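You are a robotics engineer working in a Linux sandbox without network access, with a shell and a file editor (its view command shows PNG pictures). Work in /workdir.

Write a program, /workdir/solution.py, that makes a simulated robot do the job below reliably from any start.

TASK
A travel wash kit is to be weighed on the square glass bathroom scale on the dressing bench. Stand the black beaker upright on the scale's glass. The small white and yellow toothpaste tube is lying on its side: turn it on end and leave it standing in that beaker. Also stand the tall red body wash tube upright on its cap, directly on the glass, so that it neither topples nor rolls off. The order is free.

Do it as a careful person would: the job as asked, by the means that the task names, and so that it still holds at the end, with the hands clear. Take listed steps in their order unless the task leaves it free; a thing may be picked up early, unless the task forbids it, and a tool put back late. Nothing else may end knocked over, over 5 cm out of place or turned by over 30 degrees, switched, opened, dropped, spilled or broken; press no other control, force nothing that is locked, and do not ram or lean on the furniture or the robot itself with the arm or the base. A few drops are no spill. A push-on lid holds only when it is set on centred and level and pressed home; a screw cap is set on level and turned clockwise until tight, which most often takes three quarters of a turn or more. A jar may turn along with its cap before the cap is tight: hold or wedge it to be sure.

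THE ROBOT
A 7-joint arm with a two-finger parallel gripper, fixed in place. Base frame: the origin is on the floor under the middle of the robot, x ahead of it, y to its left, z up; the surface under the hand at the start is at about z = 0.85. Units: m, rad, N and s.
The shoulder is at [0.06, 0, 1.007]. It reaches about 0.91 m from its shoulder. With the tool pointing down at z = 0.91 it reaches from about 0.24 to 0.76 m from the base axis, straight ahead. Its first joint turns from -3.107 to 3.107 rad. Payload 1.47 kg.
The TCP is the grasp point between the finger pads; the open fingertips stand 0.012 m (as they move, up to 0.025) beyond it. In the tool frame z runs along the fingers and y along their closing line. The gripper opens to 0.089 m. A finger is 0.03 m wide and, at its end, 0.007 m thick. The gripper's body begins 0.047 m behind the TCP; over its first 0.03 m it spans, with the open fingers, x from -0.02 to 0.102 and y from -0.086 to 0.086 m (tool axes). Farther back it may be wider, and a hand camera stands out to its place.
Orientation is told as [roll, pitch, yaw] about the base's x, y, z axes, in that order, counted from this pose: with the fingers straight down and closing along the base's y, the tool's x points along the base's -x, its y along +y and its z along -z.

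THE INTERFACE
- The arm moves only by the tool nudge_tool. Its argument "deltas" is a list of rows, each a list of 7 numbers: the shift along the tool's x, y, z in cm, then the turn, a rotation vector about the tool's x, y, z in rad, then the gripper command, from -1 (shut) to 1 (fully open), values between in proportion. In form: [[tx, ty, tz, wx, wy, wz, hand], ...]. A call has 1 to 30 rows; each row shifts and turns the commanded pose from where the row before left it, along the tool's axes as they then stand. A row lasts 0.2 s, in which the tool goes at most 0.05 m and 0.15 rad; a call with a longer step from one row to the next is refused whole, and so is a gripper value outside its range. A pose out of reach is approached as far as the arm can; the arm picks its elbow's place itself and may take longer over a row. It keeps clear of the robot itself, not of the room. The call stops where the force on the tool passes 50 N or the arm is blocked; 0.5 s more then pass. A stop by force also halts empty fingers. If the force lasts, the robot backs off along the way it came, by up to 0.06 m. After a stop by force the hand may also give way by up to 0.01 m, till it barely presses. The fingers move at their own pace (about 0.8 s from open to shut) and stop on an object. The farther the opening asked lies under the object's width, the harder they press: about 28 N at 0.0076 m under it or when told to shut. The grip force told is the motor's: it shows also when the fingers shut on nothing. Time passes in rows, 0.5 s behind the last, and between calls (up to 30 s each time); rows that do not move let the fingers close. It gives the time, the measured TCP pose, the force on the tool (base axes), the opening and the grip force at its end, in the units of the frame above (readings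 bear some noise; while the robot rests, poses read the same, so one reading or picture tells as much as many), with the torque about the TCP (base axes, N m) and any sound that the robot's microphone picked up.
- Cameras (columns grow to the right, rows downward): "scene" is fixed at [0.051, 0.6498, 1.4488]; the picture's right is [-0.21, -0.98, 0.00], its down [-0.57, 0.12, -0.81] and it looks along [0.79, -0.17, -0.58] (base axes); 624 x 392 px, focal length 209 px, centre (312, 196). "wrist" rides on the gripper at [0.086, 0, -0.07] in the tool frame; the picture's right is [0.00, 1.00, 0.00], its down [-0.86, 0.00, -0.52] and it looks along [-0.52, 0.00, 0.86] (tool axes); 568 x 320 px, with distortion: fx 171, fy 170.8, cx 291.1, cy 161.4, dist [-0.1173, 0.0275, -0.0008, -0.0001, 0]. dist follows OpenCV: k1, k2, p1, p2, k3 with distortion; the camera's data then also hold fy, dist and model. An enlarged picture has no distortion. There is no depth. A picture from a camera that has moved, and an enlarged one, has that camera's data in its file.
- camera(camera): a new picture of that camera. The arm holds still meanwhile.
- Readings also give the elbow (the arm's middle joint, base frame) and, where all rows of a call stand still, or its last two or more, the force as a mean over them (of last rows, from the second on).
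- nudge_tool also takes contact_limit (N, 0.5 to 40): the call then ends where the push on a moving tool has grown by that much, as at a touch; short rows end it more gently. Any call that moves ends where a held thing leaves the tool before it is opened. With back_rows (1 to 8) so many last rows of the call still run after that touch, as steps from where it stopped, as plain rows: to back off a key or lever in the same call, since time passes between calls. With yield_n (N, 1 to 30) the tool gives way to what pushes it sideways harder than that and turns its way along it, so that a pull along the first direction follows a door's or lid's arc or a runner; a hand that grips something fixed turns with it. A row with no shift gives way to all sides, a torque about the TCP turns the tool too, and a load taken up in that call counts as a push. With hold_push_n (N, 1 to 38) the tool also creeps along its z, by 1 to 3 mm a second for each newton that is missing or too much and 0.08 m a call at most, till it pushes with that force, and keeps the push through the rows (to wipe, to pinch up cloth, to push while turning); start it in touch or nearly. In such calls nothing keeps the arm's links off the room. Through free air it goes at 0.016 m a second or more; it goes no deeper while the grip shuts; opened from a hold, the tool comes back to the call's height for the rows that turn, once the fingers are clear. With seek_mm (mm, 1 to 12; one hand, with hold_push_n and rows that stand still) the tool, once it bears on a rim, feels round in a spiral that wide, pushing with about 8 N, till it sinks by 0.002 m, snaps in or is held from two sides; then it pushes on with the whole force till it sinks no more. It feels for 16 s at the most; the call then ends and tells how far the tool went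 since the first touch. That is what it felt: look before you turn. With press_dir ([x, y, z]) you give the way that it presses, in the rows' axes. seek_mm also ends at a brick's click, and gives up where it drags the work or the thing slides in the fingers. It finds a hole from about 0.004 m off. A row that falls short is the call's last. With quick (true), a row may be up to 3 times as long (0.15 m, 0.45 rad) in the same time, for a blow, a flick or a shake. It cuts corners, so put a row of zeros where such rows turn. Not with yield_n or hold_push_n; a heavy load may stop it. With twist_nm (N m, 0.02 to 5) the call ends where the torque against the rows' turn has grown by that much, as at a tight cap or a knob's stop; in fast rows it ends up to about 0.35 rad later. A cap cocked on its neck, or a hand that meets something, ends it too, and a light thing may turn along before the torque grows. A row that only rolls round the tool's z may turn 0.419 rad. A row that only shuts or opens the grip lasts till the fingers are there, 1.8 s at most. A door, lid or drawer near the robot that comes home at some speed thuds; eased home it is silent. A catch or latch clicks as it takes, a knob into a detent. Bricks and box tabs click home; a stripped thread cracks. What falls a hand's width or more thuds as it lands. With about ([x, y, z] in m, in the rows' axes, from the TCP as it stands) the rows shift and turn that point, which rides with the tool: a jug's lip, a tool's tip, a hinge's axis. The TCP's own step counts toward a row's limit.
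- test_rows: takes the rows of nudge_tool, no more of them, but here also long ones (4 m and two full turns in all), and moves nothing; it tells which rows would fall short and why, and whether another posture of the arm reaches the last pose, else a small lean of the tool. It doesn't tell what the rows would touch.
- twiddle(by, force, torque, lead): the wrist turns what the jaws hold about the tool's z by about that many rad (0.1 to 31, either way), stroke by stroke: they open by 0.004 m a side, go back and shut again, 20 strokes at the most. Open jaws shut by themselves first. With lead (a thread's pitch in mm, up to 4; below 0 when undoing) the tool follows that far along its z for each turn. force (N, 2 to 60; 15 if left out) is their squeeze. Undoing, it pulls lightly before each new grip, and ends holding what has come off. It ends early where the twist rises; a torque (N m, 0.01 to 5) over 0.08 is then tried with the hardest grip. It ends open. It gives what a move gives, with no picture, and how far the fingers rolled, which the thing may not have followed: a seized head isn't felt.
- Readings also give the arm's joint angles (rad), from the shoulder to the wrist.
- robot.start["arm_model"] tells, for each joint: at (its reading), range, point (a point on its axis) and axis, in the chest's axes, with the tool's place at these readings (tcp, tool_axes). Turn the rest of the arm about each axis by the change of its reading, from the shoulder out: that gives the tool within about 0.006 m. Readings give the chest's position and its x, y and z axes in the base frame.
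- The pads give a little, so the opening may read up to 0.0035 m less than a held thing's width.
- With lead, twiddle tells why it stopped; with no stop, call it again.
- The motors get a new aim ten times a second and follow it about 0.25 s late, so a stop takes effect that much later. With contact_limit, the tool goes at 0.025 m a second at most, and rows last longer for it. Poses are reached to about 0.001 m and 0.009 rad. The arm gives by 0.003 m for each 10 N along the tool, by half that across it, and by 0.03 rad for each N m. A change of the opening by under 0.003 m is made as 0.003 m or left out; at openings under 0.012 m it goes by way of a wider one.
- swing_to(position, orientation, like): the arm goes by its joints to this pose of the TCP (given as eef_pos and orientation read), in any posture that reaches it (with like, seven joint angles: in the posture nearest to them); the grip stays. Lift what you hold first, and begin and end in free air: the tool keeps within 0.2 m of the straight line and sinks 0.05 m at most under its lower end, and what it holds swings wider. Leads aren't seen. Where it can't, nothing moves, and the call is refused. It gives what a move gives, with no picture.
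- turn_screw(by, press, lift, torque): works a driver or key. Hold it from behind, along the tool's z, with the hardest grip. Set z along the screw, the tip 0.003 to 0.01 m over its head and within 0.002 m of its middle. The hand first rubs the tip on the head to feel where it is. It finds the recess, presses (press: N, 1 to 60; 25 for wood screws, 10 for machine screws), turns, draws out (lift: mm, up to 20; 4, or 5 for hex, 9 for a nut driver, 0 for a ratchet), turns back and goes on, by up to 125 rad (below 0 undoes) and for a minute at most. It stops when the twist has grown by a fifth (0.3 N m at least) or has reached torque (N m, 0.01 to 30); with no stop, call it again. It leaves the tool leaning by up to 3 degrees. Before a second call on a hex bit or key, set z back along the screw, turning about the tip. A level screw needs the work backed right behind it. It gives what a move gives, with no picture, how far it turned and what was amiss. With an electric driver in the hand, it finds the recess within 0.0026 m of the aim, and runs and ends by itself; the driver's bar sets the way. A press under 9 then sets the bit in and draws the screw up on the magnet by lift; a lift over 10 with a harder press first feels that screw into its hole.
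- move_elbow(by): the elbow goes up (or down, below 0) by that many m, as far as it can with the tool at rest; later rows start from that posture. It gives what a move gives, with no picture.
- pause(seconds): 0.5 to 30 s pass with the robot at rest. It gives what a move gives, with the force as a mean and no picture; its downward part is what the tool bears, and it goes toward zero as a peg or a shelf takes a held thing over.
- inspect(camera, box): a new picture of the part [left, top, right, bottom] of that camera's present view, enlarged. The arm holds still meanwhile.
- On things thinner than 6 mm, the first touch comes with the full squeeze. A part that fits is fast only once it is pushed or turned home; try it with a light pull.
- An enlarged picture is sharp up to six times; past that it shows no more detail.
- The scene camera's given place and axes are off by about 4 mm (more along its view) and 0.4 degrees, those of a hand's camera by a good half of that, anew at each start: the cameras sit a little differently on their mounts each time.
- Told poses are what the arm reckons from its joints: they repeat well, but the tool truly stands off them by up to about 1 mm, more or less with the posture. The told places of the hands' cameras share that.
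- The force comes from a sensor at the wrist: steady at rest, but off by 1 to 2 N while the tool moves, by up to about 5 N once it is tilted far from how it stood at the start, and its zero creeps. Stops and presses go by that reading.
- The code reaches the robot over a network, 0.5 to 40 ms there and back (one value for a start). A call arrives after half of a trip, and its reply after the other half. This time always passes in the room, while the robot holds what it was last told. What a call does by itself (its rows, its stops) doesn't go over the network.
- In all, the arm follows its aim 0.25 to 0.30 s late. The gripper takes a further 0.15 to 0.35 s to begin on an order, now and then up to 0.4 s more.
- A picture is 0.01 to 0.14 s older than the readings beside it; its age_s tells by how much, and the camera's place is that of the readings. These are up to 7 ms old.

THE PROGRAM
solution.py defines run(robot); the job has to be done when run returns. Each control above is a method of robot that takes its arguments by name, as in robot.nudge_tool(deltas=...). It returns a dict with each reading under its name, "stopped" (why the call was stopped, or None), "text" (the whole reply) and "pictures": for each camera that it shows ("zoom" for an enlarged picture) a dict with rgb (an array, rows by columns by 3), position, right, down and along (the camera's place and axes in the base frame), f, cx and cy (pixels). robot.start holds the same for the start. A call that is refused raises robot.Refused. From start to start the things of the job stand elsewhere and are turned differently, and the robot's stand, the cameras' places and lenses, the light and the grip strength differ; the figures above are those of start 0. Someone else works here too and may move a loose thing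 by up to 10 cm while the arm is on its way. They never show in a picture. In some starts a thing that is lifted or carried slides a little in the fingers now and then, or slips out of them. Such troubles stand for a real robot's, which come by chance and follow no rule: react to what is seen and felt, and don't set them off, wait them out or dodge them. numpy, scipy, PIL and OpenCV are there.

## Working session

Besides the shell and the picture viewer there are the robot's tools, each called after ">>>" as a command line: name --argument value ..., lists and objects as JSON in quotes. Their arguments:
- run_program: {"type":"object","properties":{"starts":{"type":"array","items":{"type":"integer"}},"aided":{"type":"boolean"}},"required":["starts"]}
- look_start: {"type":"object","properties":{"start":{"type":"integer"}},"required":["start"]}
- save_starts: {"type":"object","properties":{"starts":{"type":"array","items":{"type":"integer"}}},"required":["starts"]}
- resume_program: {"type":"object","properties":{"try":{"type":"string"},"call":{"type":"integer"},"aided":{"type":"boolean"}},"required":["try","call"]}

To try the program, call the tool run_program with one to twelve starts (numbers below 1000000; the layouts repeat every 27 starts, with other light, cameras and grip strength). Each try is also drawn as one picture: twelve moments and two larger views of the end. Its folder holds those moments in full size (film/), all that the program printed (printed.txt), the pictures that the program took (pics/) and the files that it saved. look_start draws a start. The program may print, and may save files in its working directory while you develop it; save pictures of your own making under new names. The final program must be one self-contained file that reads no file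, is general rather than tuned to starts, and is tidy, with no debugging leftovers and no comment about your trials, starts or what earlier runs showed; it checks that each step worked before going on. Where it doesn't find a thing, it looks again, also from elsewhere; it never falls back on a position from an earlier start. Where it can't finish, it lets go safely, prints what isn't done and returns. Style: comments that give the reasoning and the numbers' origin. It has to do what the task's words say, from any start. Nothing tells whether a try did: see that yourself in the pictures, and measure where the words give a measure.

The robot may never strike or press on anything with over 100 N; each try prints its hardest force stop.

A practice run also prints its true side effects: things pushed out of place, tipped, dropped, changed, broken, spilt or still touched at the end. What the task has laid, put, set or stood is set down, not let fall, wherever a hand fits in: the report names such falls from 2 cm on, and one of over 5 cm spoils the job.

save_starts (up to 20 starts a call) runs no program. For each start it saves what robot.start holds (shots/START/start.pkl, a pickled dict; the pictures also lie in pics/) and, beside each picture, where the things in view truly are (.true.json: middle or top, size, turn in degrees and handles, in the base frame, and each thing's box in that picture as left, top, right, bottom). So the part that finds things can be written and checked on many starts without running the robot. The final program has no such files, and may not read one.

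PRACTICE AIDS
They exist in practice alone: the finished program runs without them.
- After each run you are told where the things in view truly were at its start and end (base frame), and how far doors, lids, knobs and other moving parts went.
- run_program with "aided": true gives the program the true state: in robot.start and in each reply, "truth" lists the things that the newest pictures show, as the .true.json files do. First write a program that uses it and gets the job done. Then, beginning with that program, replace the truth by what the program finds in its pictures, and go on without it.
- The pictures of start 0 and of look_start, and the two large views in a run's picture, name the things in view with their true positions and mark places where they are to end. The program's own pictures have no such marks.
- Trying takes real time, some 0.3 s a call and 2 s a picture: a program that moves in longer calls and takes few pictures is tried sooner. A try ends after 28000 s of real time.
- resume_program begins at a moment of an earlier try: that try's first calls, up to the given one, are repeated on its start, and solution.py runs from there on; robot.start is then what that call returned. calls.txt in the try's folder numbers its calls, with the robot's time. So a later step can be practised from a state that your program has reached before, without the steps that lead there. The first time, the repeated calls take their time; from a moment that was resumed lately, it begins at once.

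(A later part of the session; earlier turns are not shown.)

View /workdir/v/a.png

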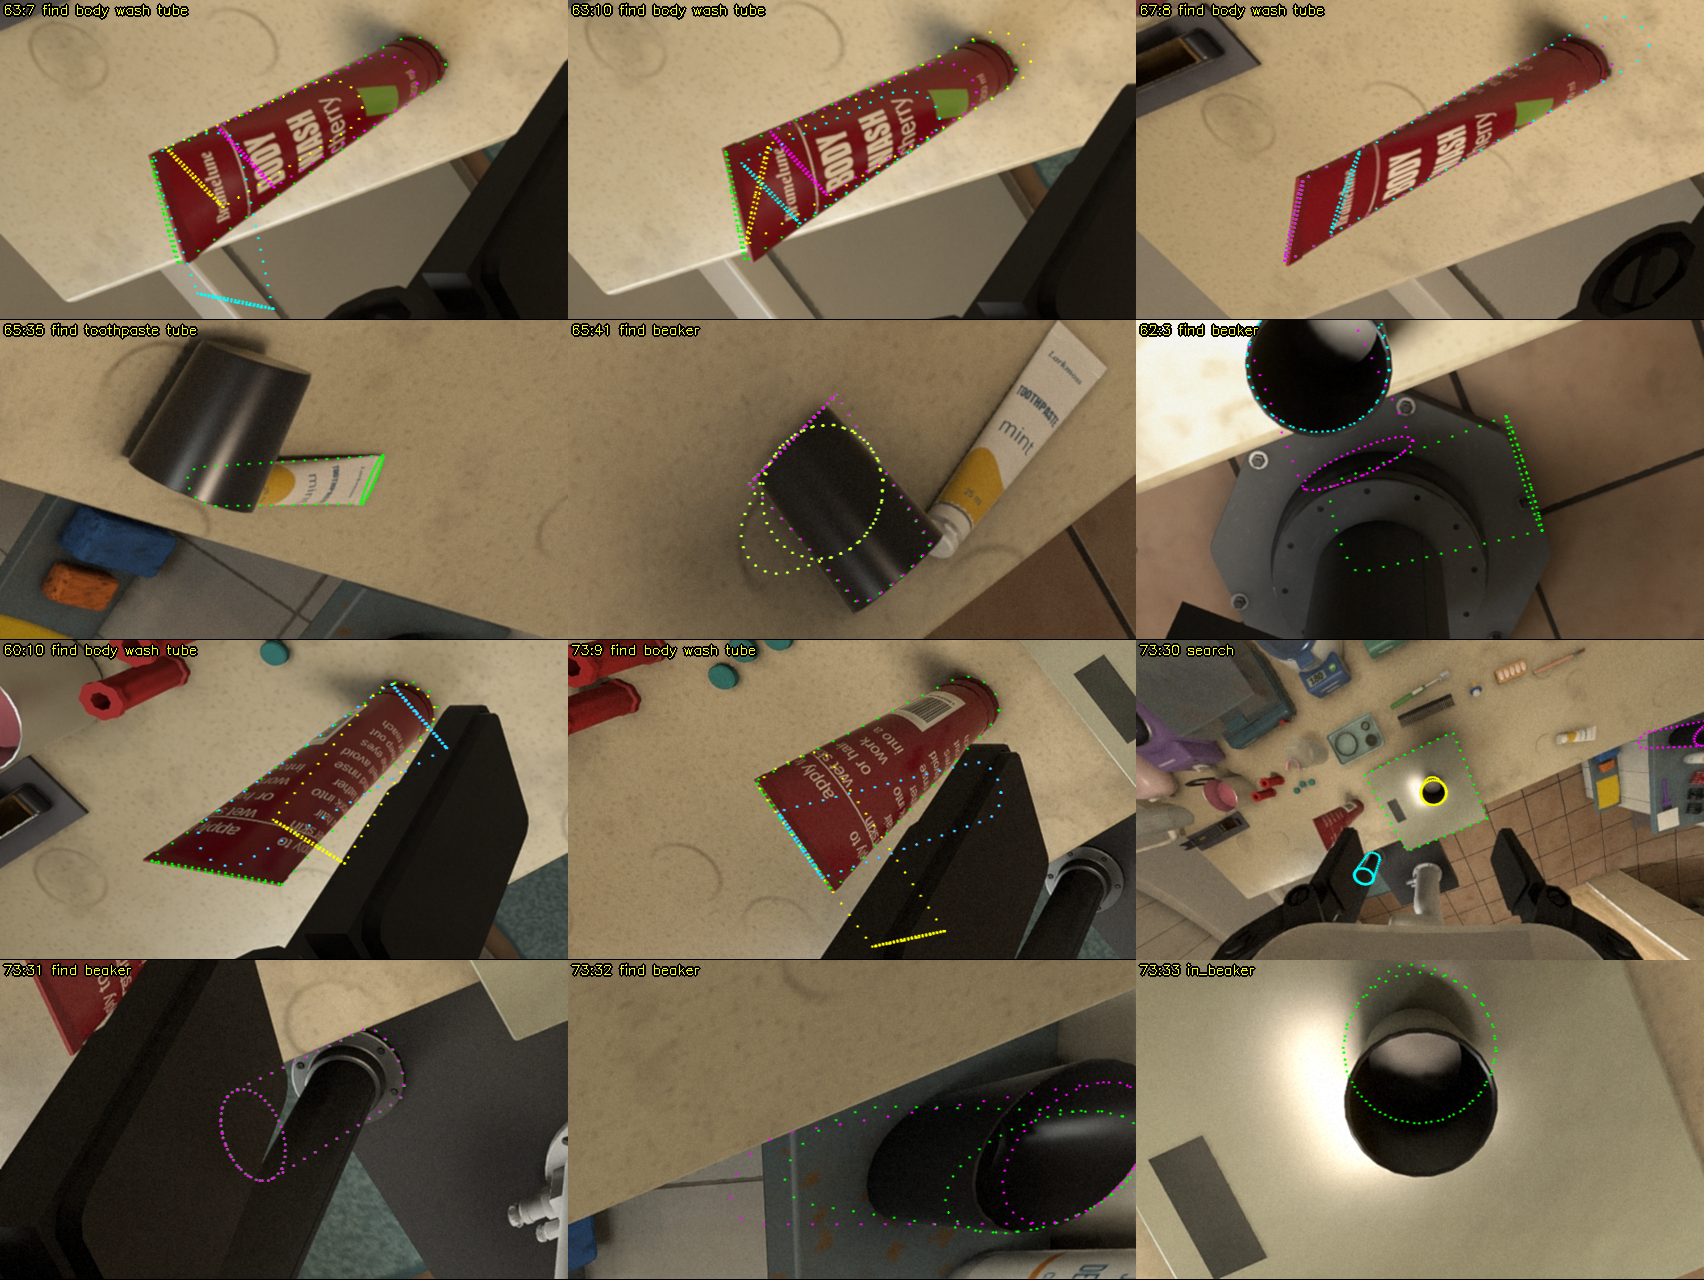

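```bash
cd /workdir && wc -l src/*.py && cat src/a_geometry.py src/b_arm.py src/c_plan.py
```

```text
  237 src/a_geometry.py
  124 src/b_arm.py
  310 src/c_plan.py
   43 src/d_view.py
  421 src/e_vision.py
   95 src/f_hand.py
  200 src/g_job.py
 1430 total
"""Weigh a travel wash kit: beaker on the scale, toothpaste in the beaker, body wash beside it.

The program works in rounds. Each round it looks at the bench with the hand's camera, takes the
first thing that is not as it should be, plans a grasp and a set-down that the arm can reach
without touching anything else, and carries that out, looking again before it grips and before it
lets go. A thing that was moved, dropped or knocked over is simply found anew in the next round.

Poses are 4 x 4 matrices in the base frame; units are m, rad and N.
"""
from dataclasses import dataclass, field, replace
from itertools import product

import cv2
import numpy as np
from scipy.spatial.transform import Rotation

X, Y, Z = np.eye(3)
DEG = np.pi / 180


class Setback(Exception):
    """A step did not go as planned; the job goes on with a new look."""


# --------------------------------------------------------------------------------------------
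# Poses
# --------------------------------------------------------------------------------------------

def pose(rotation=np.eye(3), position=(0, 0, 0)):
    rotation, position = np.asarray(rotation), np.asarray(position)
    result = np.zeros(np.broadcast_shapes(rotation.shape[:-2], position.shape[:-1]) + (4, 4))
    result[..., :3, :3], result[..., :3, 3], result[..., 3, 3] = rotation, position, 1
    return result


def turn(axis, angle):
    """The pose that turns by an angle (or by each of many) about a unit axis."""
    cross = np.cross(np.eye(3), axis)
    angle = np.asarray(angle, float)[..., None, None]
    return pose(np.eye(3) + np.sin(angle) * cross + (1 - np.cos(angle)) * (cross @ cross))


def shift(offset):
    return pose(position=offset)


def inverse(poses):
    return np.linalg.inv(poses)


def apply(poses, points):
    """Points (n x 3) given in a pose's frame, in the frame that the pose is given in."""
    return points @ np.swapaxes(poses[..., :3, :3], -1, -2) + poses[..., None, :3, 3]


def rotation_vector(poses):
    return Rotation.from_matrix(poses[..., :3, :3]).as_rotvec()


def apart(first, second):
    """Distance and angle between two poses."""
    step = inverse(first) @ second
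    return np.linalg.norm(step[:3, 3]), np.linalg.norm(rotation_vector(step))


def unit(vectors):
    return vectors / (np.linalg.norm(vectors, axis=-1, keepdims=True) + 1e-12)


def level(angle):
    """The horizontal unit vector at this heading."""
    return np.stack([np.cos(angle), np.sin(angle), np.zeros_like(angle)], -1)


def heading(vector):
    return np.arctan2(vector[..., 1], vector[..., 0])


def box_distance(overshoot):
    """Signed distance to a box, from how far a point lies beyond each pair of its faces."""
    return np.linalg.norm(np.maximum(overshoot, 0), axis=-1) + np.minimum(overshoot.max(-1), 0)


# --------------------------------------------------------------------------------------------
# The things of the job and the room
# --------------------------------------------------------------------------------------------

BENCH_Z = 0.85              # from the task
GLASS_Z = BENCH_Z + 0.025   # the scale is 25 mm high
SCALE_HALF = 0.1375         # half the side of its glass
DISPLAY_AT = 0.099          # the display's middle, from the glass's middle along the scale's x
DISPLAY_HALF = (0.015, 0.036)
BEAKER_FLOOR = 0.005        # thickness of the beaker's bottom


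@dataclass(frozen=True)
class Kind:
    """A thing's shape: elliptic rings along its z, which rises from the middle of its foot.

    A tube's foot is its cap, and its flat crimped end runs along its x. The sizes were measured
    in enlarged pictures.
    """
    name: str
    rings: tuple        # (height, half width along x, half thickness along y)
    balance: float      # height of the centre of mass
    hold_from: float    # taken up from lying, the fingers stay above this height

    @property
    def length(self):
        return self.rings[-1][0]

    @property
    def radius(self):
        return max(ring[1] for ring in self.rings)

    @property
    def middle(self):
        return np.array([[0, 0, self.length / 2]])

    @property
    def centre(self):
        return np.array([[0, 0, self.balance]])

    def section(self, height):
        rings = np.array(self.rings)
        return np.interp(height, rings[:, 0], rings[:, 1]), np.interp(height, rings[:, 0], rings[:, 2])

    def points(self, around=12, heights=None):
        """Points on the surface, ring by ring."""
        heights = np.array([ring[0] for ring in self.rings] if heights is None else heights)[:, None]
        angles = np.arange(around) * 2 * np.pi / around
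        wide, thick = self.section(heights)
        return np.stack(np.broadcast_arrays(wide * np.cos(angles), thick * np.sin(angles), heights),
                        -1).reshape(-1, 3)


BEAKER = Kind("beaker", ((0, 0.0243, 0.0243), (0.095, 0.030, 0.030)), 0.042, 0.050)
# Standing on the beaker's floor, the toothpaste is level with the rim 0.090 m above its cap.
PASTE = Kind("toothpaste tube",
             ((0, 0.013, 0.013), (0.022, 0.0135, 0.0135), (0.134, 0.020, 0.0015)), 0.045, 0.092)
WASH = Kind("body wash tube",
            ((0, 0.0248, 0.0248), (0.025, 0.0255, 0.0255), (0.203, 0.0373, 0.001)), 0.078, 0.080)
KINDS = (BEAKER, PASTE, WASH)   # also the order of work: the tall tube comes last, out of the way


def upright(thing):
    """Whether a thing's axis is nearer to standing than to lying."""
    return thing[2, 2] > 0.7


def is_near(kind, first, second, distance):
    """Whether two poses of a thing differ by less than a distance and 10 degrees."""
    moved = np.linalg.norm(apply(first, kind.centre) - apply(second, kind.centre))
    axis = 2 if kind is BEAKER else 0       # the beaker is round
    return moved < distance and abs(first[:3, axis] @ second[:3, axis]) > np.cos(10 * DEG)


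@dataclass
class World:
    """What has been seen so far."""
    bench: np.ndarray = None    # on the bench's front edge; x runs to the wall, y to the left
    scale: np.ndarray = None    # the middle of the glass; x runs to the display
    things: dict = field(default_factory=dict)

    def without(self, kind):
        return replace(self, things={k: v for k, v in self.things.items() if k is not kind})

    def beaker_is_filled(self):
        beaker, paste = self.things.get(BEAKER), self.things.get(PASTE)
        return (beaker is not None and paste is not None and upright(beaker) and upright(paste)
                and np.linalg.norm((paste - beaker)[:2, 3]) < BEAKER.radius)

    def inside_glass(self, points):
        """How far the points lie inside the glass's outline (below 0 outside)."""
        return SCALE_HALF - np.abs(apply(inverse(self.scale), points)[..., :2]).max(-1)

    def ground(self, points):
        """Height of what a thing would rest on at these points."""
        if self.scale is None:
            return np.full(points.shape[:-1], BENCH_Z)
        return np.where(self.inside_glass(points) > 0, GLASS_Z, BENCH_Z)

    def standing(self, spots, yaws):
        """Poses of things that stand at these spots (n x 2 or more) with these headings."""
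        feet = np.column_stack([spots[:, :2], np.zeros(len(spots))])
        return shift(feet + self.ground(feet)[:, None] * Z) @ turn(Z, yaws)

    def lying(self, kind, spots, yaws):
        """Poses of a thing that lies with its centre of mass over these spots and its y up.

        Its top end has these headings, and it slopes so that the centre of mass is lowest: a tube
        rests on its cap and its crimp, or across the scale's edge.
        """
        along = np.linspace(0, kind.length, 21) - kind.balance
        centres = np.column_stack([spots[:, :2], np.zeros(len(spots))])
        least = (self.ground(centres[:, None] + along[:, None] * level(yaws)[:, None])
                 + kind.section(along + kind.balance)[1])
        slopes = np.linspace(-0.4, 0.4, 81)
        heights = np.stack([(least - slope * along).max(1) for slope in slopes], 1)
        centres[:, 2] = heights.min(1)
        return (shift(centres) @ turn(Z, yaws) @ turn(Y, -np.arctan(slopes[heights.argmin(1)]))
                @ pose(np.column_stack([Y, Z, X]), -kind.balance * X))

    def depth(self, points):
        """How far the points lie behind the bench's front edge."""
        return apply(inverse(self.bench), points)[..., 0]

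    def distance(self, points):
        """From the points to the nearest obstacle."""
        height = points[..., 2] - BENCH_Z
        if self.bench is None or self.scale is None:
            return height - WASH.length - 0.03      # the tall tube may stand anywhere
        found = [height]
        in_scale = np.abs(apply(inverse(self.scale), points))
        found.append(box_distance(np.stack(
            [in_scale[..., 0] - SCALE_HALF, in_scale[..., 1] - SCALE_HALF, points[..., 2] - GLASS_Z], -1)))
        # The front 0.29 m of the bench is working space. Behind it lie small things, then come
        # appliances, then the wall with its cabinet; a mirror and a jug stand at the two ends.
        # Each is a block of (depth from, left of the scale from, to, height), measured in pictures.
        depth, left, _ = np.moveaxis(apply(inverse(self.bench), points), -1, 0)
        left = left - (inverse(self.bench) @ self.scale)[1, 3]
        for start, right_end, left_end, top in ((0.295, -2, 2, 0.035), (0.31, 0.22, 2, 0.09),
                                                (0.46, -2, 2, 0.22), (0.62, -2, 2, 2.0),
                                                (0.29, -2, -0.58, 0.36), (0.33, 0.65, 2, 0.36)):
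            found.append(box_distance(np.stack(
                [start - depth, np.maximum(right_end - left, left - left_end), height - top], -1)))
        for kind, thing in self.things.items():
            local = apply(inverse(thing), points)
            wide, thick = kind.section(local[..., 2])
            thick = np.maximum(thick, 0.6 * wide)
            spread = np.hypot(local[..., 0], local[..., 1]) + 1e-9
            outline = spread / np.hypot(local[..., 0] / wide + 1e-9, local[..., 1] / thick)
            found.append(box_distance(np.stack(
                [spread - outline, np.abs(local[..., 2] - kind.length / 2) - kind.length / 2], -1)))
        return np.min(found, 0)


# --------------------------------------------------------------------------------------------
# The arm's geometry
# --------------------------------------------------------------------------------------------

# robot.start["arm_model"], turned back to zero readings: the joints' axes are z, y, z, y, z, y, z,
# and each lies at this offset from the one before.
LINKS = np.array([[0.06, 0, 1.007], [0, 0, 0], [0, 0, 0.293], [0.0525, 0, 0],
                  [-0.0775, 0, 0.3425], [0, 0, 0], [-0.076, 0, 0.097]])
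LAST_LINK_TO_TOOL = pose(np.diag([-1.0, -1, 1]), (0, 0, 0.1498))
SHOULDER = LINKS[0]
TOOL_DOWN = pose(np.diag([-1.0, 1, -1]))    # the pose that orientations are counted from
MAST = np.array([-0.105, 0.17])             # the upright pole on the robot's stand

# Only elbow-up postures well inside the joints' ranges are used. There the arm's own choice of
# posture stays close to the planned one. The elbow is straight at 0.4, the wrist at 0.
JOINT_LOW = np.array([-2.4, -1.2, -0.9, 0.76, -2.3, 0.35, -2.75])
JOINT_HIGH = np.array([2.4, 1.3, 0.9, 2.7, 2.3, 2.9, 2.75])

FULL_OPENING = 0.089
FINGER_HALF_WIDTH = 0.015
FINGER_THICKNESS = 0.007

# Balls that cover the links with some room to spare: (link, x, y, z in its frame, radius).
ARM_BALLS = np.array([
    [2, 0, 0, -0.10, 0.085], [3, 0, 0, 0, 0.115], [3, -0.0775, 0, 0.08, 0.09],
    [3, -0.0775, 0, 0.17, 0.075], [3, -0.0775, 0, 0.26, 0.085], [5, 0, 0, 0, 0.10],
    [5, -0.076, 0, 0, 0.07], [5, -0.076, 0, 0.06, 0.055]])


def fingertip(opening):
    """How far the fingertips stand beyond the TCP.

    They swing on 55 mm links, from 0.012 m when open to 0.025 m at the most (from the task).
    """
    sideways = 0.0355 - (FULL_OPENING - opening) / 2
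    return np.sqrt(0.055 ** 2 - sideways ** 2) - 0.030


def fingertip_corners(opening):
    return np.array([[x, y * (opening / 2 + FINGER_THICKNESS), fingertip(opening)]
                     for x in (-FINGER_HALF_WIDTH, FINGER_HALF_WIDTH) for y in (-1, 1)])


def hand_balls(opening):
    """Balls (x, y, z, radius) that cover the camera, the gripper's body and the fingers."""
    tip, side = fingertip(opening), opening / 2
    balls = [[0.088, 0, -0.072, 0.028], [0.06, 0, -0.105, 0.02], [0, 0, -0.14, 0.05]]
    for y in (-1, 1):
        balls += [[0, y * 0.02, -0.105, 0.046], [0, y * 0.03, -0.07, 0.028],
                  [0, y * (side + 0.022), tip - 0.068, 0.023],
                  [0, y * (side + 0.008), tip - 0.042, 0.017]]
        balls += [[x, y * (side + 0.004), tip - back, 0.004]
                  for x in (-0.011, 0.011) for back in (0.004, 0.018)]
    return np.array(balls)


def link_poses(joints):
    """For n postures, the poses of the seven links and of the tool (n x 8 x 4 x 4)."""
    poses, current = [], np.eye(4)
    for index in range(7):
        current = current @ shift(LINKS[index]) @ turn(Y if index % 2 else Z, joints[:, index])
        poses.append(current)
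    return np.stack(poses + [current @ LAST_LINK_TO_TOOL], 1)


def azimuth(position):
    return heading(position - SHOULDER)


def solve(targets, seeds=None):
    """Postures for n tool poses by damped least squares, and which of them are usable."""
    if seeds is None:
        seeds = np.tile([0, 0, 0, 1.7, 0, 1.3, 0], (len(targets), 1))
        seeds[:, 0] = azimuth(targets[:, :3, 3] - 0.2 * targets[:, :3, 2])
        roll = inverse(link_poses(seeds)[:, 7]) @ targets
        seeds[:, 6] = np.arctan2(roll[:, 1, 0] - roll[:, 0, 1], roll[:, 0, 0] + roll[:, 1, 1])
    joints = np.array(seeds, float)
    lever = 0.3     # weighs an error of angle against one of position
    for step in range(30):
        links = link_poses(joints)
        tool = links[:, 7]
        miss = np.hstack([targets[:, :3, 3] - tool[:, :3, 3],
                          lever * rotation_vector(targets @ inverse(tool))])
        axes = np.stack([links[:, index, :3, 1 if index % 2 else 2] for index in range(7)], 1)
        columns = np.concatenate([np.cross(axes, tool[:, None, :3, 3] - links[:, :7, :3, 3]),
                                  lever * axes], 2)
        rows = np.swapaxes(columns, 1, 2)
        # The spare freedom is spent on keeping the third joint at 0, which holds the elbow up.
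        pull = np.zeros_like(joints)
        pull[:, 2] = -0.5 * joints[:, 2] * (step < 24)
        weights = np.linalg.solve(rows @ columns + 1e-4 * np.eye(6),
                                  miss[..., None] - rows @ pull[..., None])
        change = (columns @ weights)[..., 0] + pull
        joints += change * np.minimum(1, 0.4 / (np.abs(change).max(1, keepdims=True) + 1e-9))
< truncated lines 341-376 >
...lide
STAND_OFF = 0.08        # back along the tool, from where it looks at what it is about to take


@dataclass
class Grasp:
    tool: np.ndarray    # the tool's pose in the thing's frame
    width: float        # of the thing between the fingers
    gap: float          # the opening to come in and to leave with
    cost: float


@dataclass
class Goals:
    """Poses that a thing may be set down in."""
    poses: np.ndarray
    costs: np.ndarray
    hover: float        # how far above them it arrives
    rim: float          # the fingertips stay this far above the goal's lowest point
    final: bool         # False where it is only laid down to be taken up in a better way


@dataclass
class Plan:
    grasp: Grasp
    goals: Goals
    start: np.ndarray   # the posture at the stand-off


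def standing_grasps(kind):
    """From above, leaning about the closing line as far as the reach calls for."""
    grasps = []
    for degrees in range(0, 360, 15 if kind is BEAKER else 90):
        # A tube is best pinched by its flat faces; across the crimp there is little room to spare.
        flat = kind is not BEAKER and degrees % 180 == 0
        for lean in np.array([0, 12, -12, 24, -24, 36, -36, 48]) * DEG:
            # The thing's top stays 0.015 m or more from the gripper's body.
            depth = (0.030 if flat else 0.022) - 0.012 * abs(np.sin(lean))
            wide, thick = kind.section(kind.length - depth - (0.025 if flat else 0))
            width = 2 * (thick if flat else max(wide, kind.section(kind.length)[0]))
            tool = shift((kind.length - depth) * Z) @ turn(Z, degrees * DEG) @ turn(Y, lean) @ TOOL_DOWN
            grasps.append(Grasp(tool, width, min(width + 0.04, FULL_OPENING),
                                abs(lean) + (0 if flat or kind is BEAKER else 1.5)))
    return grasps


def overlap(kind, tool, width):
    """How far inside the pads' outline a thing is touched, on the worse of its two sides."""
    heights = np.linspace(0, kind.length, 100)
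    halves = np.column_stack(kind.section(heights))
    outermost = halves * unit(halves * tool[:2, 1])
    depths = []
    for side in (-1, 1):
        x, _, z = apply(inverse(tool), np.column_stack([side * outermost, heights])).T
        depths.append(np.minimum(fingertip(width) - z, FINGER_HALF_WIDTH - np.abs(x)).max())
    return min(depths)


def lying_grasps(kind, thing, world, to_stand):
    """Across a lying thing, whose y points up.

    To stand it up, the tool takes its top end and points towards its foot by some 35 degrees:
    after the quarter turn it then points down by as much. To lay it elsewhere, any lean will do.
    """
    if to_stand:
        leans, places = (35, 45, 25, 15), (kind.hold_from,)
    else:
        leans, places = (0, 15, -15, 30, -30, 45, -45), kind.balance + np.array([-0.015, -0.035, 0.01, 0.035])
    grasps = []
    for lowest in places:
        width = 2 * kind.section(lowest + 0.03)[0]
        gap = min(width + 0.024, FULL_OPENING)
        for camera_side, lean, roll in product((-1, 1), np.array(leans) * DEG, np.array([0, 1, -1, 2, -2]) * 8 * DEG):
            tool = turn(Z, roll) @ turn(X, lean) @ pose(np.column_stack([camera_side * Z, -camera_side * X, -Y]))
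            out = turn(Z, roll)[:3, 1]
            shut = apply(tool, fingertip_corners(width))
            # The fingertips reach 0.02 m past the axis, or as far as the ground allows.
            tool = shift((lowest - shut[:, 2].min()) * Z - ((shut @ out).min() + 0.02) * out) @ tool
            corners = apply(thing @ tool, np.vstack([fingertip_corners(w) for w in (width, gap)]))
            short = max((world.ground(corners) + TIP_CLEARANCE - corners[:, 2]).max(), 0)
            tool = shift(short / (thing[2, :3] @ out) * out) @ tool
            inside = overlap(kind, tool, width)
            if inside > 0.0012:
                cost = abs(lean - 35 * DEG) if to_stand else abs(lean) + 20 * abs(lowest - places[0])
                grasps.append(Grasp(tool, width, gap, cost + 4 * abs(roll) + 100 * max(0.008 - inside, 0)))
    return grasps


def glass_goals(kind, world):
    """Upright on the glass, off the display and a hand's width from the other thing."""
    steps = np.arange(-3, 4) * 0.025
    local = np.array([[x, y, 0] for x in steps for y in steps])
    off_display = box_distance(np.abs(local[:, :2] - (DISPLAY_AT, 0)) - DISPLAY_HALF) > 0.04
    spots = apply(world.scale, local[off_display])
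    # The beaker belongs on the right half and the tall tube on the left, 0.13 m apart, or the
    # other way round if that is where the tube comes from: then neither path crosses the other.
    left = world.bench[:3, 1]
    if WASH in world.things and (world.things[WASH][:3, 3] - world.scale[:3, 3]) @ left < -0.02:
        left = -left
    wished = world.scale[:3, 3] + 0.065 * left * (1 if kind is WASH else -1)
    costs = 10 * np.linalg.norm(spots - wished, axis=1)
    costs += 20 * np.maximum(0.09 - world.depth(spots), 0)      # the glass may overhang the bench
    other = world.things.get(WASH if kind is BEAKER else BEAKER)
    if other is not None and upright(other):
        costs += 40 * np.maximum(0.125 - np.linalg.norm((spots - other[:3, 3])[:, :2], axis=1), 0)
    body = spots[:, None] + kind.points() + 0.03 * Z
    costs[world.without(kind).distance(body).min(1) < 0.02] = np.inf
    best = [index for index in np.argsort(costs)[:8] if np.isfinite(costs[index])]
    return Goals(*spun(spots[best], costs[best]), CARRY_Z - GLASS_Z, 0, True)


def beaker_goals(world):
    """On the beaker's floor, arriving 0.02 m above its rim."""
    spot = world.things[BEAKER][:3, 3] + BEAKER_FLOOR * Z
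    rim = BEAKER.length - BEAKER_FLOOR
    return Goals(*spun(spot[None], np.zeros(1)), rim + 0.02, rim + 0.001, True)


def spun(spots, costs):
    """Upright poses at these spots, in steps of 15 degrees about the vertical, and their costs."""
    turns = turn(Z, np.arange(24) * 15 * DEG)
    return (shift(spots)[:, None] @ turns).reshape(-1, 4, 4), np.repeat(costs, len(turns))


def with_yaws(spots, yaws):
    """Rows of (x, y, yaw) for each of these spots with each of these yaws."""
    return np.column_stack([np.repeat(spots[:, :2], len(yaws), 0), np.tile(yaws, len(spots))])


def laying_goals(kind, world):
    """Lying on a free part of the bench or the glass, with the top end towards the robot."""
    middle = (inverse(world.bench) @ world.scale)[1, 3]
    local = [[depth, middle + left, 0] for depth in (0.11, 0.15, 0.19)
             for left in np.arange(-12, 13) * 0.04]
    values = with_yaws(apply(world.bench, np.array(local)), np.arange(24) * 15 * DEG)
    poses = world.lying(kind, values, values[:, 2])
    # The thing, with 0.03 m round it for the fingers, lies all on one level and clear of the rest.
    outline = np.array([[x, 0, z] for x in np.array([-1, 0, 1]) * (kind.radius + 0.03)
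                        for z in np.linspace(-0.02, kind.length + 0.03, 7)])
    points = apply(poses, outline)
    ground = world.ground(points)
    points[..., 2] = ground + 0.03
    free = ((np.ptp(ground, axis=1) == 0) & (world.depth(points).min(1) > 0.02)
            & (world.without(kind).distance(points).min(1) > 0.012))
    # It is stood up most easily when it lies askew to the arm, its top end some 0.55 m out.
    top = apply(poses, 2 * kind.middle)[:, 0]
    outward = np.sum(poses[:, :3, 2] * level(azimuth(top)), 1)
    reach = np.linalg.norm((top - SHOULDER)[:, :2], axis=1)
    costs = (1.5 * np.abs(outward + 0.7) + 5 * np.abs(reach - 0.55)
             + 2 * np.linalg.norm(top - world.things[kind][:3, 3], axis=1))
    best = [index for index in np.argsort(costs) if free[index] and outward[index] < 0.3][:150]
    return Goals(poses[best], costs[best], 0.025, 0, False)


def reachable(world, tools, opening, seeds=None):
    """Postures for these tool poses, and their costs: infinite where they can't be had."""
    joints, usable = solve(tools, seeds)
    usable &= clearance(world, joints, opening) > 0
    return joints, np.where(usable, strain(joints), np.inf)


def lift_of(kind, thing):
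    """How far a thing is first raised straight up."""
    return max(CARRY_Z - apply(thing, kind.points())[:, 2].min(), 0.012)


def carry_path(world, kind, held, start, end, opening):
    """Tool poses from one posture to another with a thing held, and a cost; None if blocked.

    The tool turns as the joints would turn it, which keeps the wrist inside its range. The thing
    goes straight over the bench and as low as the way allows, so that a slip is a short fall.
    """
    part = np.linspace(0, 1, 25)
    seeds = start + part[:, None] * (end - start)
    tools = link_poses(seeds)[:, 7]
    load = apply(held, kind.points(heights=np.linspace(0, kind.length, 6)))
    middle = apply(tools @ held, kind.middle)[:, 0]
    lowest = apply(tools, load)[..., 2].min(1)
    track = middle[0] + part[:, None] * (middle[-1] - middle[0])
    away = np.minimum(1, np.minimum(part, 1 - part) / 0.17)
    span = np.linalg.norm((middle[-1] - middle[0])[:2])
    inward = np.clip(0.12 - world.depth(track), 0, 0.3 * span) * away   # away from the bench's edge
    track += inward[:, None] * world.bench[:3, 0]
    for extra, climb in ((0, 0.85), (0, 0.5), (0.025, 0.5), (0.06, 0.3), (0.11, 0.17), (0.2, 0.17)):
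        height = lowest[0] + (lowest[-1] - lowest[0]) * np.minimum(part / climb, 1) + extra * away
        track[:, 2] = middle[:, 2] + height - lowest
        path = shift(track - middle) @ tools
        joints, usable = solve(path, seeds)
        smooth = np.abs(np.diff(joints, axis=0)).max() < 0.4
        if usable[1:].all() and smooth and clearance(world, joints, opening, load)[1:].min() > 0:
            return path, 8 * extra + 0.1 * np.abs(end - start).sum()
    return None


def fingertip_room(kind, grasp, held, goal_poses, rim):
    """How far the tool may go on below where the thing should touch down."""
    corners = apply(goal_poses @ inverse(held), fingertip_corners(grasp.width))
    bottom = apply(goal_poses, kind.points())[..., 2].min(-1)
    return corners[..., 2].min(-1) - (bottom + rim + TIP_CLEARANCE)


def setting_tools(kind, grasp, held, goal_poses, rim):
    """The tool's poses for these goals, raised if the fingertips would come too low."""
    short = np.maximum(-fingertip_room(kind, grasp, held, goal_poses, rim), 0)
    return shift(short[..., None] * Z) @ goal_poses @ inverse(held)


def plan_set_down(world, kind, grasp, held, start, goals, tries=4):
    """The best (cost, carry path, goal) for a held thing from this posture on, or None."""
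    if not len(goals.poses):
        return None
    tools = setting_tools(kind, grasp, held, goals.poses, goals.rim)
    _, costs = reachable(world, tools, grasp.gap)
    good = np.flatnonzero(np.isfinite(costs))
    if not len(good):
        return None
    above, cost_above = reachable(world, shift(goals.hover * Z) @ tools[good], grasp.width)
    _, cost_leaving = reachable(world, leaving(tools[good]), grasp.gap, above)
    costs = goals.costs[good] + (costs[good] + cost_above + cost_leaving) / 2
    order = np.argsort(costs + 0.1 * np.abs(above - start).sum(1))
    options = []
    for index in order[:tries]:
        if np.isfinite(costs[index]):
            carry = carry_path(world, kind, held, start, above[index], grasp.width)
            if carry is not None:
                options.append((costs[index] + carry[1], carry[0], goals.poses[good[index]]))
                if carry[1] < 0.6:
                    break
    return min(options, key=lambda option: option[0], default=None)


def leaving(tools):
    """Where the hand draws back to, until the fingertips are clear of what they held."""
    return tools @ shift(-0.075 * Z)


def plan_with(world, kind, grasps, goals):
    """The cheapest grasp that can be reached and from which one of the goals can be reached."""
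    if not grasps:
        return None
    thing, rest = world.things[kind], world.without(kind)
    tools = thing @ np.array([grasp.tool for grasp in grasps])
    gap = max(grasp.gap for grasp in grasps)
    at, cost_at = reachable(rest, tools, gap)
    before, cost_before = reachable(rest, tools @ shift(-STAND_OFF * Z), gap, at)
    lifted, cost_lifted = reachable(rest, shift(lift_of(kind, thing) * Z) @ tools, gap, at)
    costs = np.array([grasp.cost for grasp in grasps]) + (cost_at + cost_before + cost_lifted) / 2
    best, best_cost, found = None, np.inf, 0
    for index in np.argsort(costs)[:16]:
        if costs[index] >= best_cost or found == 3:
            break
        grasp = grasps[index]
        option = plan_set_down(rest, kind, grasp, inverse(grasp.tool), lifted[index], goals)
        if option is not None:
            found += 1
            if costs[index] + option[0] < best_cost:
                best, best_cost = Plan(grasp, goals, before[index]), costs[index] + option[0]
    return best


def plan_move(world, kind):
    """How to bring a thing to its place or, failing that, to where it can be taken up better."""
    thing = world.things[kind]
    goals = beaker_goals(world) if kind is PASTE else glass_goals(kind, world)
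    if upright(thing):
        plan = plan_with(world, kind, standing_grasps(kind), goals)
    else:
        plan = (plan_with(world, kind, lying_grasps(kind, thing, world, True), goals)
                or plan_with(world, kind, lying_grasps(kind, thing, world, False),
                             laying_goals(kind, world)))
    if plan is None:
        raise Setback(f"no clear way to move the {kind.name}")
    return plan


def plan_travel(world, start, end, opening):
    """Postures that take the empty hand from one posture to another without a touch."""
    def raised(joints, angle):
        return joints - angle * np.eye(7)[1]

    def folded(joints):
        return np.array([joints[0], -0.3, 0, 1.5, 0, 1.7, joints[6]])

    routes = [[]] + [[raised(start, first), raised(end, second)]
                     for first, second in ((0, 0.25), (0.25, 0), (0.25, 0.25), (0.5, 0.5))]
    routes += [[raised(start, angle), folded(start), folded(end), raised(end, angle)]
               for angle in (0, 0.25)]
    best, best_room = None, 0
    for route in routes:
        stops = [start] + route + [end]
        joints = np.vstack([np.linspace(a, b, 30) for a, b in zip(stops, stops[1:])])
        # 0.04 m of room is wanted; less only close to the two ends, where the hand is near its work.
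        tcp = link_poses(joints)[:, 7, :3, 3]
        from_ends = np.minimum(*(np.linalg.norm(tcp - tcp[index], axis=1) for index in (0, -1)))
        room = clearance(world, joints, opening)
        room += np.maximum(0.04 - min(room[0], room[-1]) - 0.3 * from_ends, 0)
        if room.min() > best_room:
            best, best_room = stops, room.min()
        if best_room > 0.038:
            break
    if best is None or best_room < 0.015:
        raise Setback("no clear way for the arm")
    return best
```

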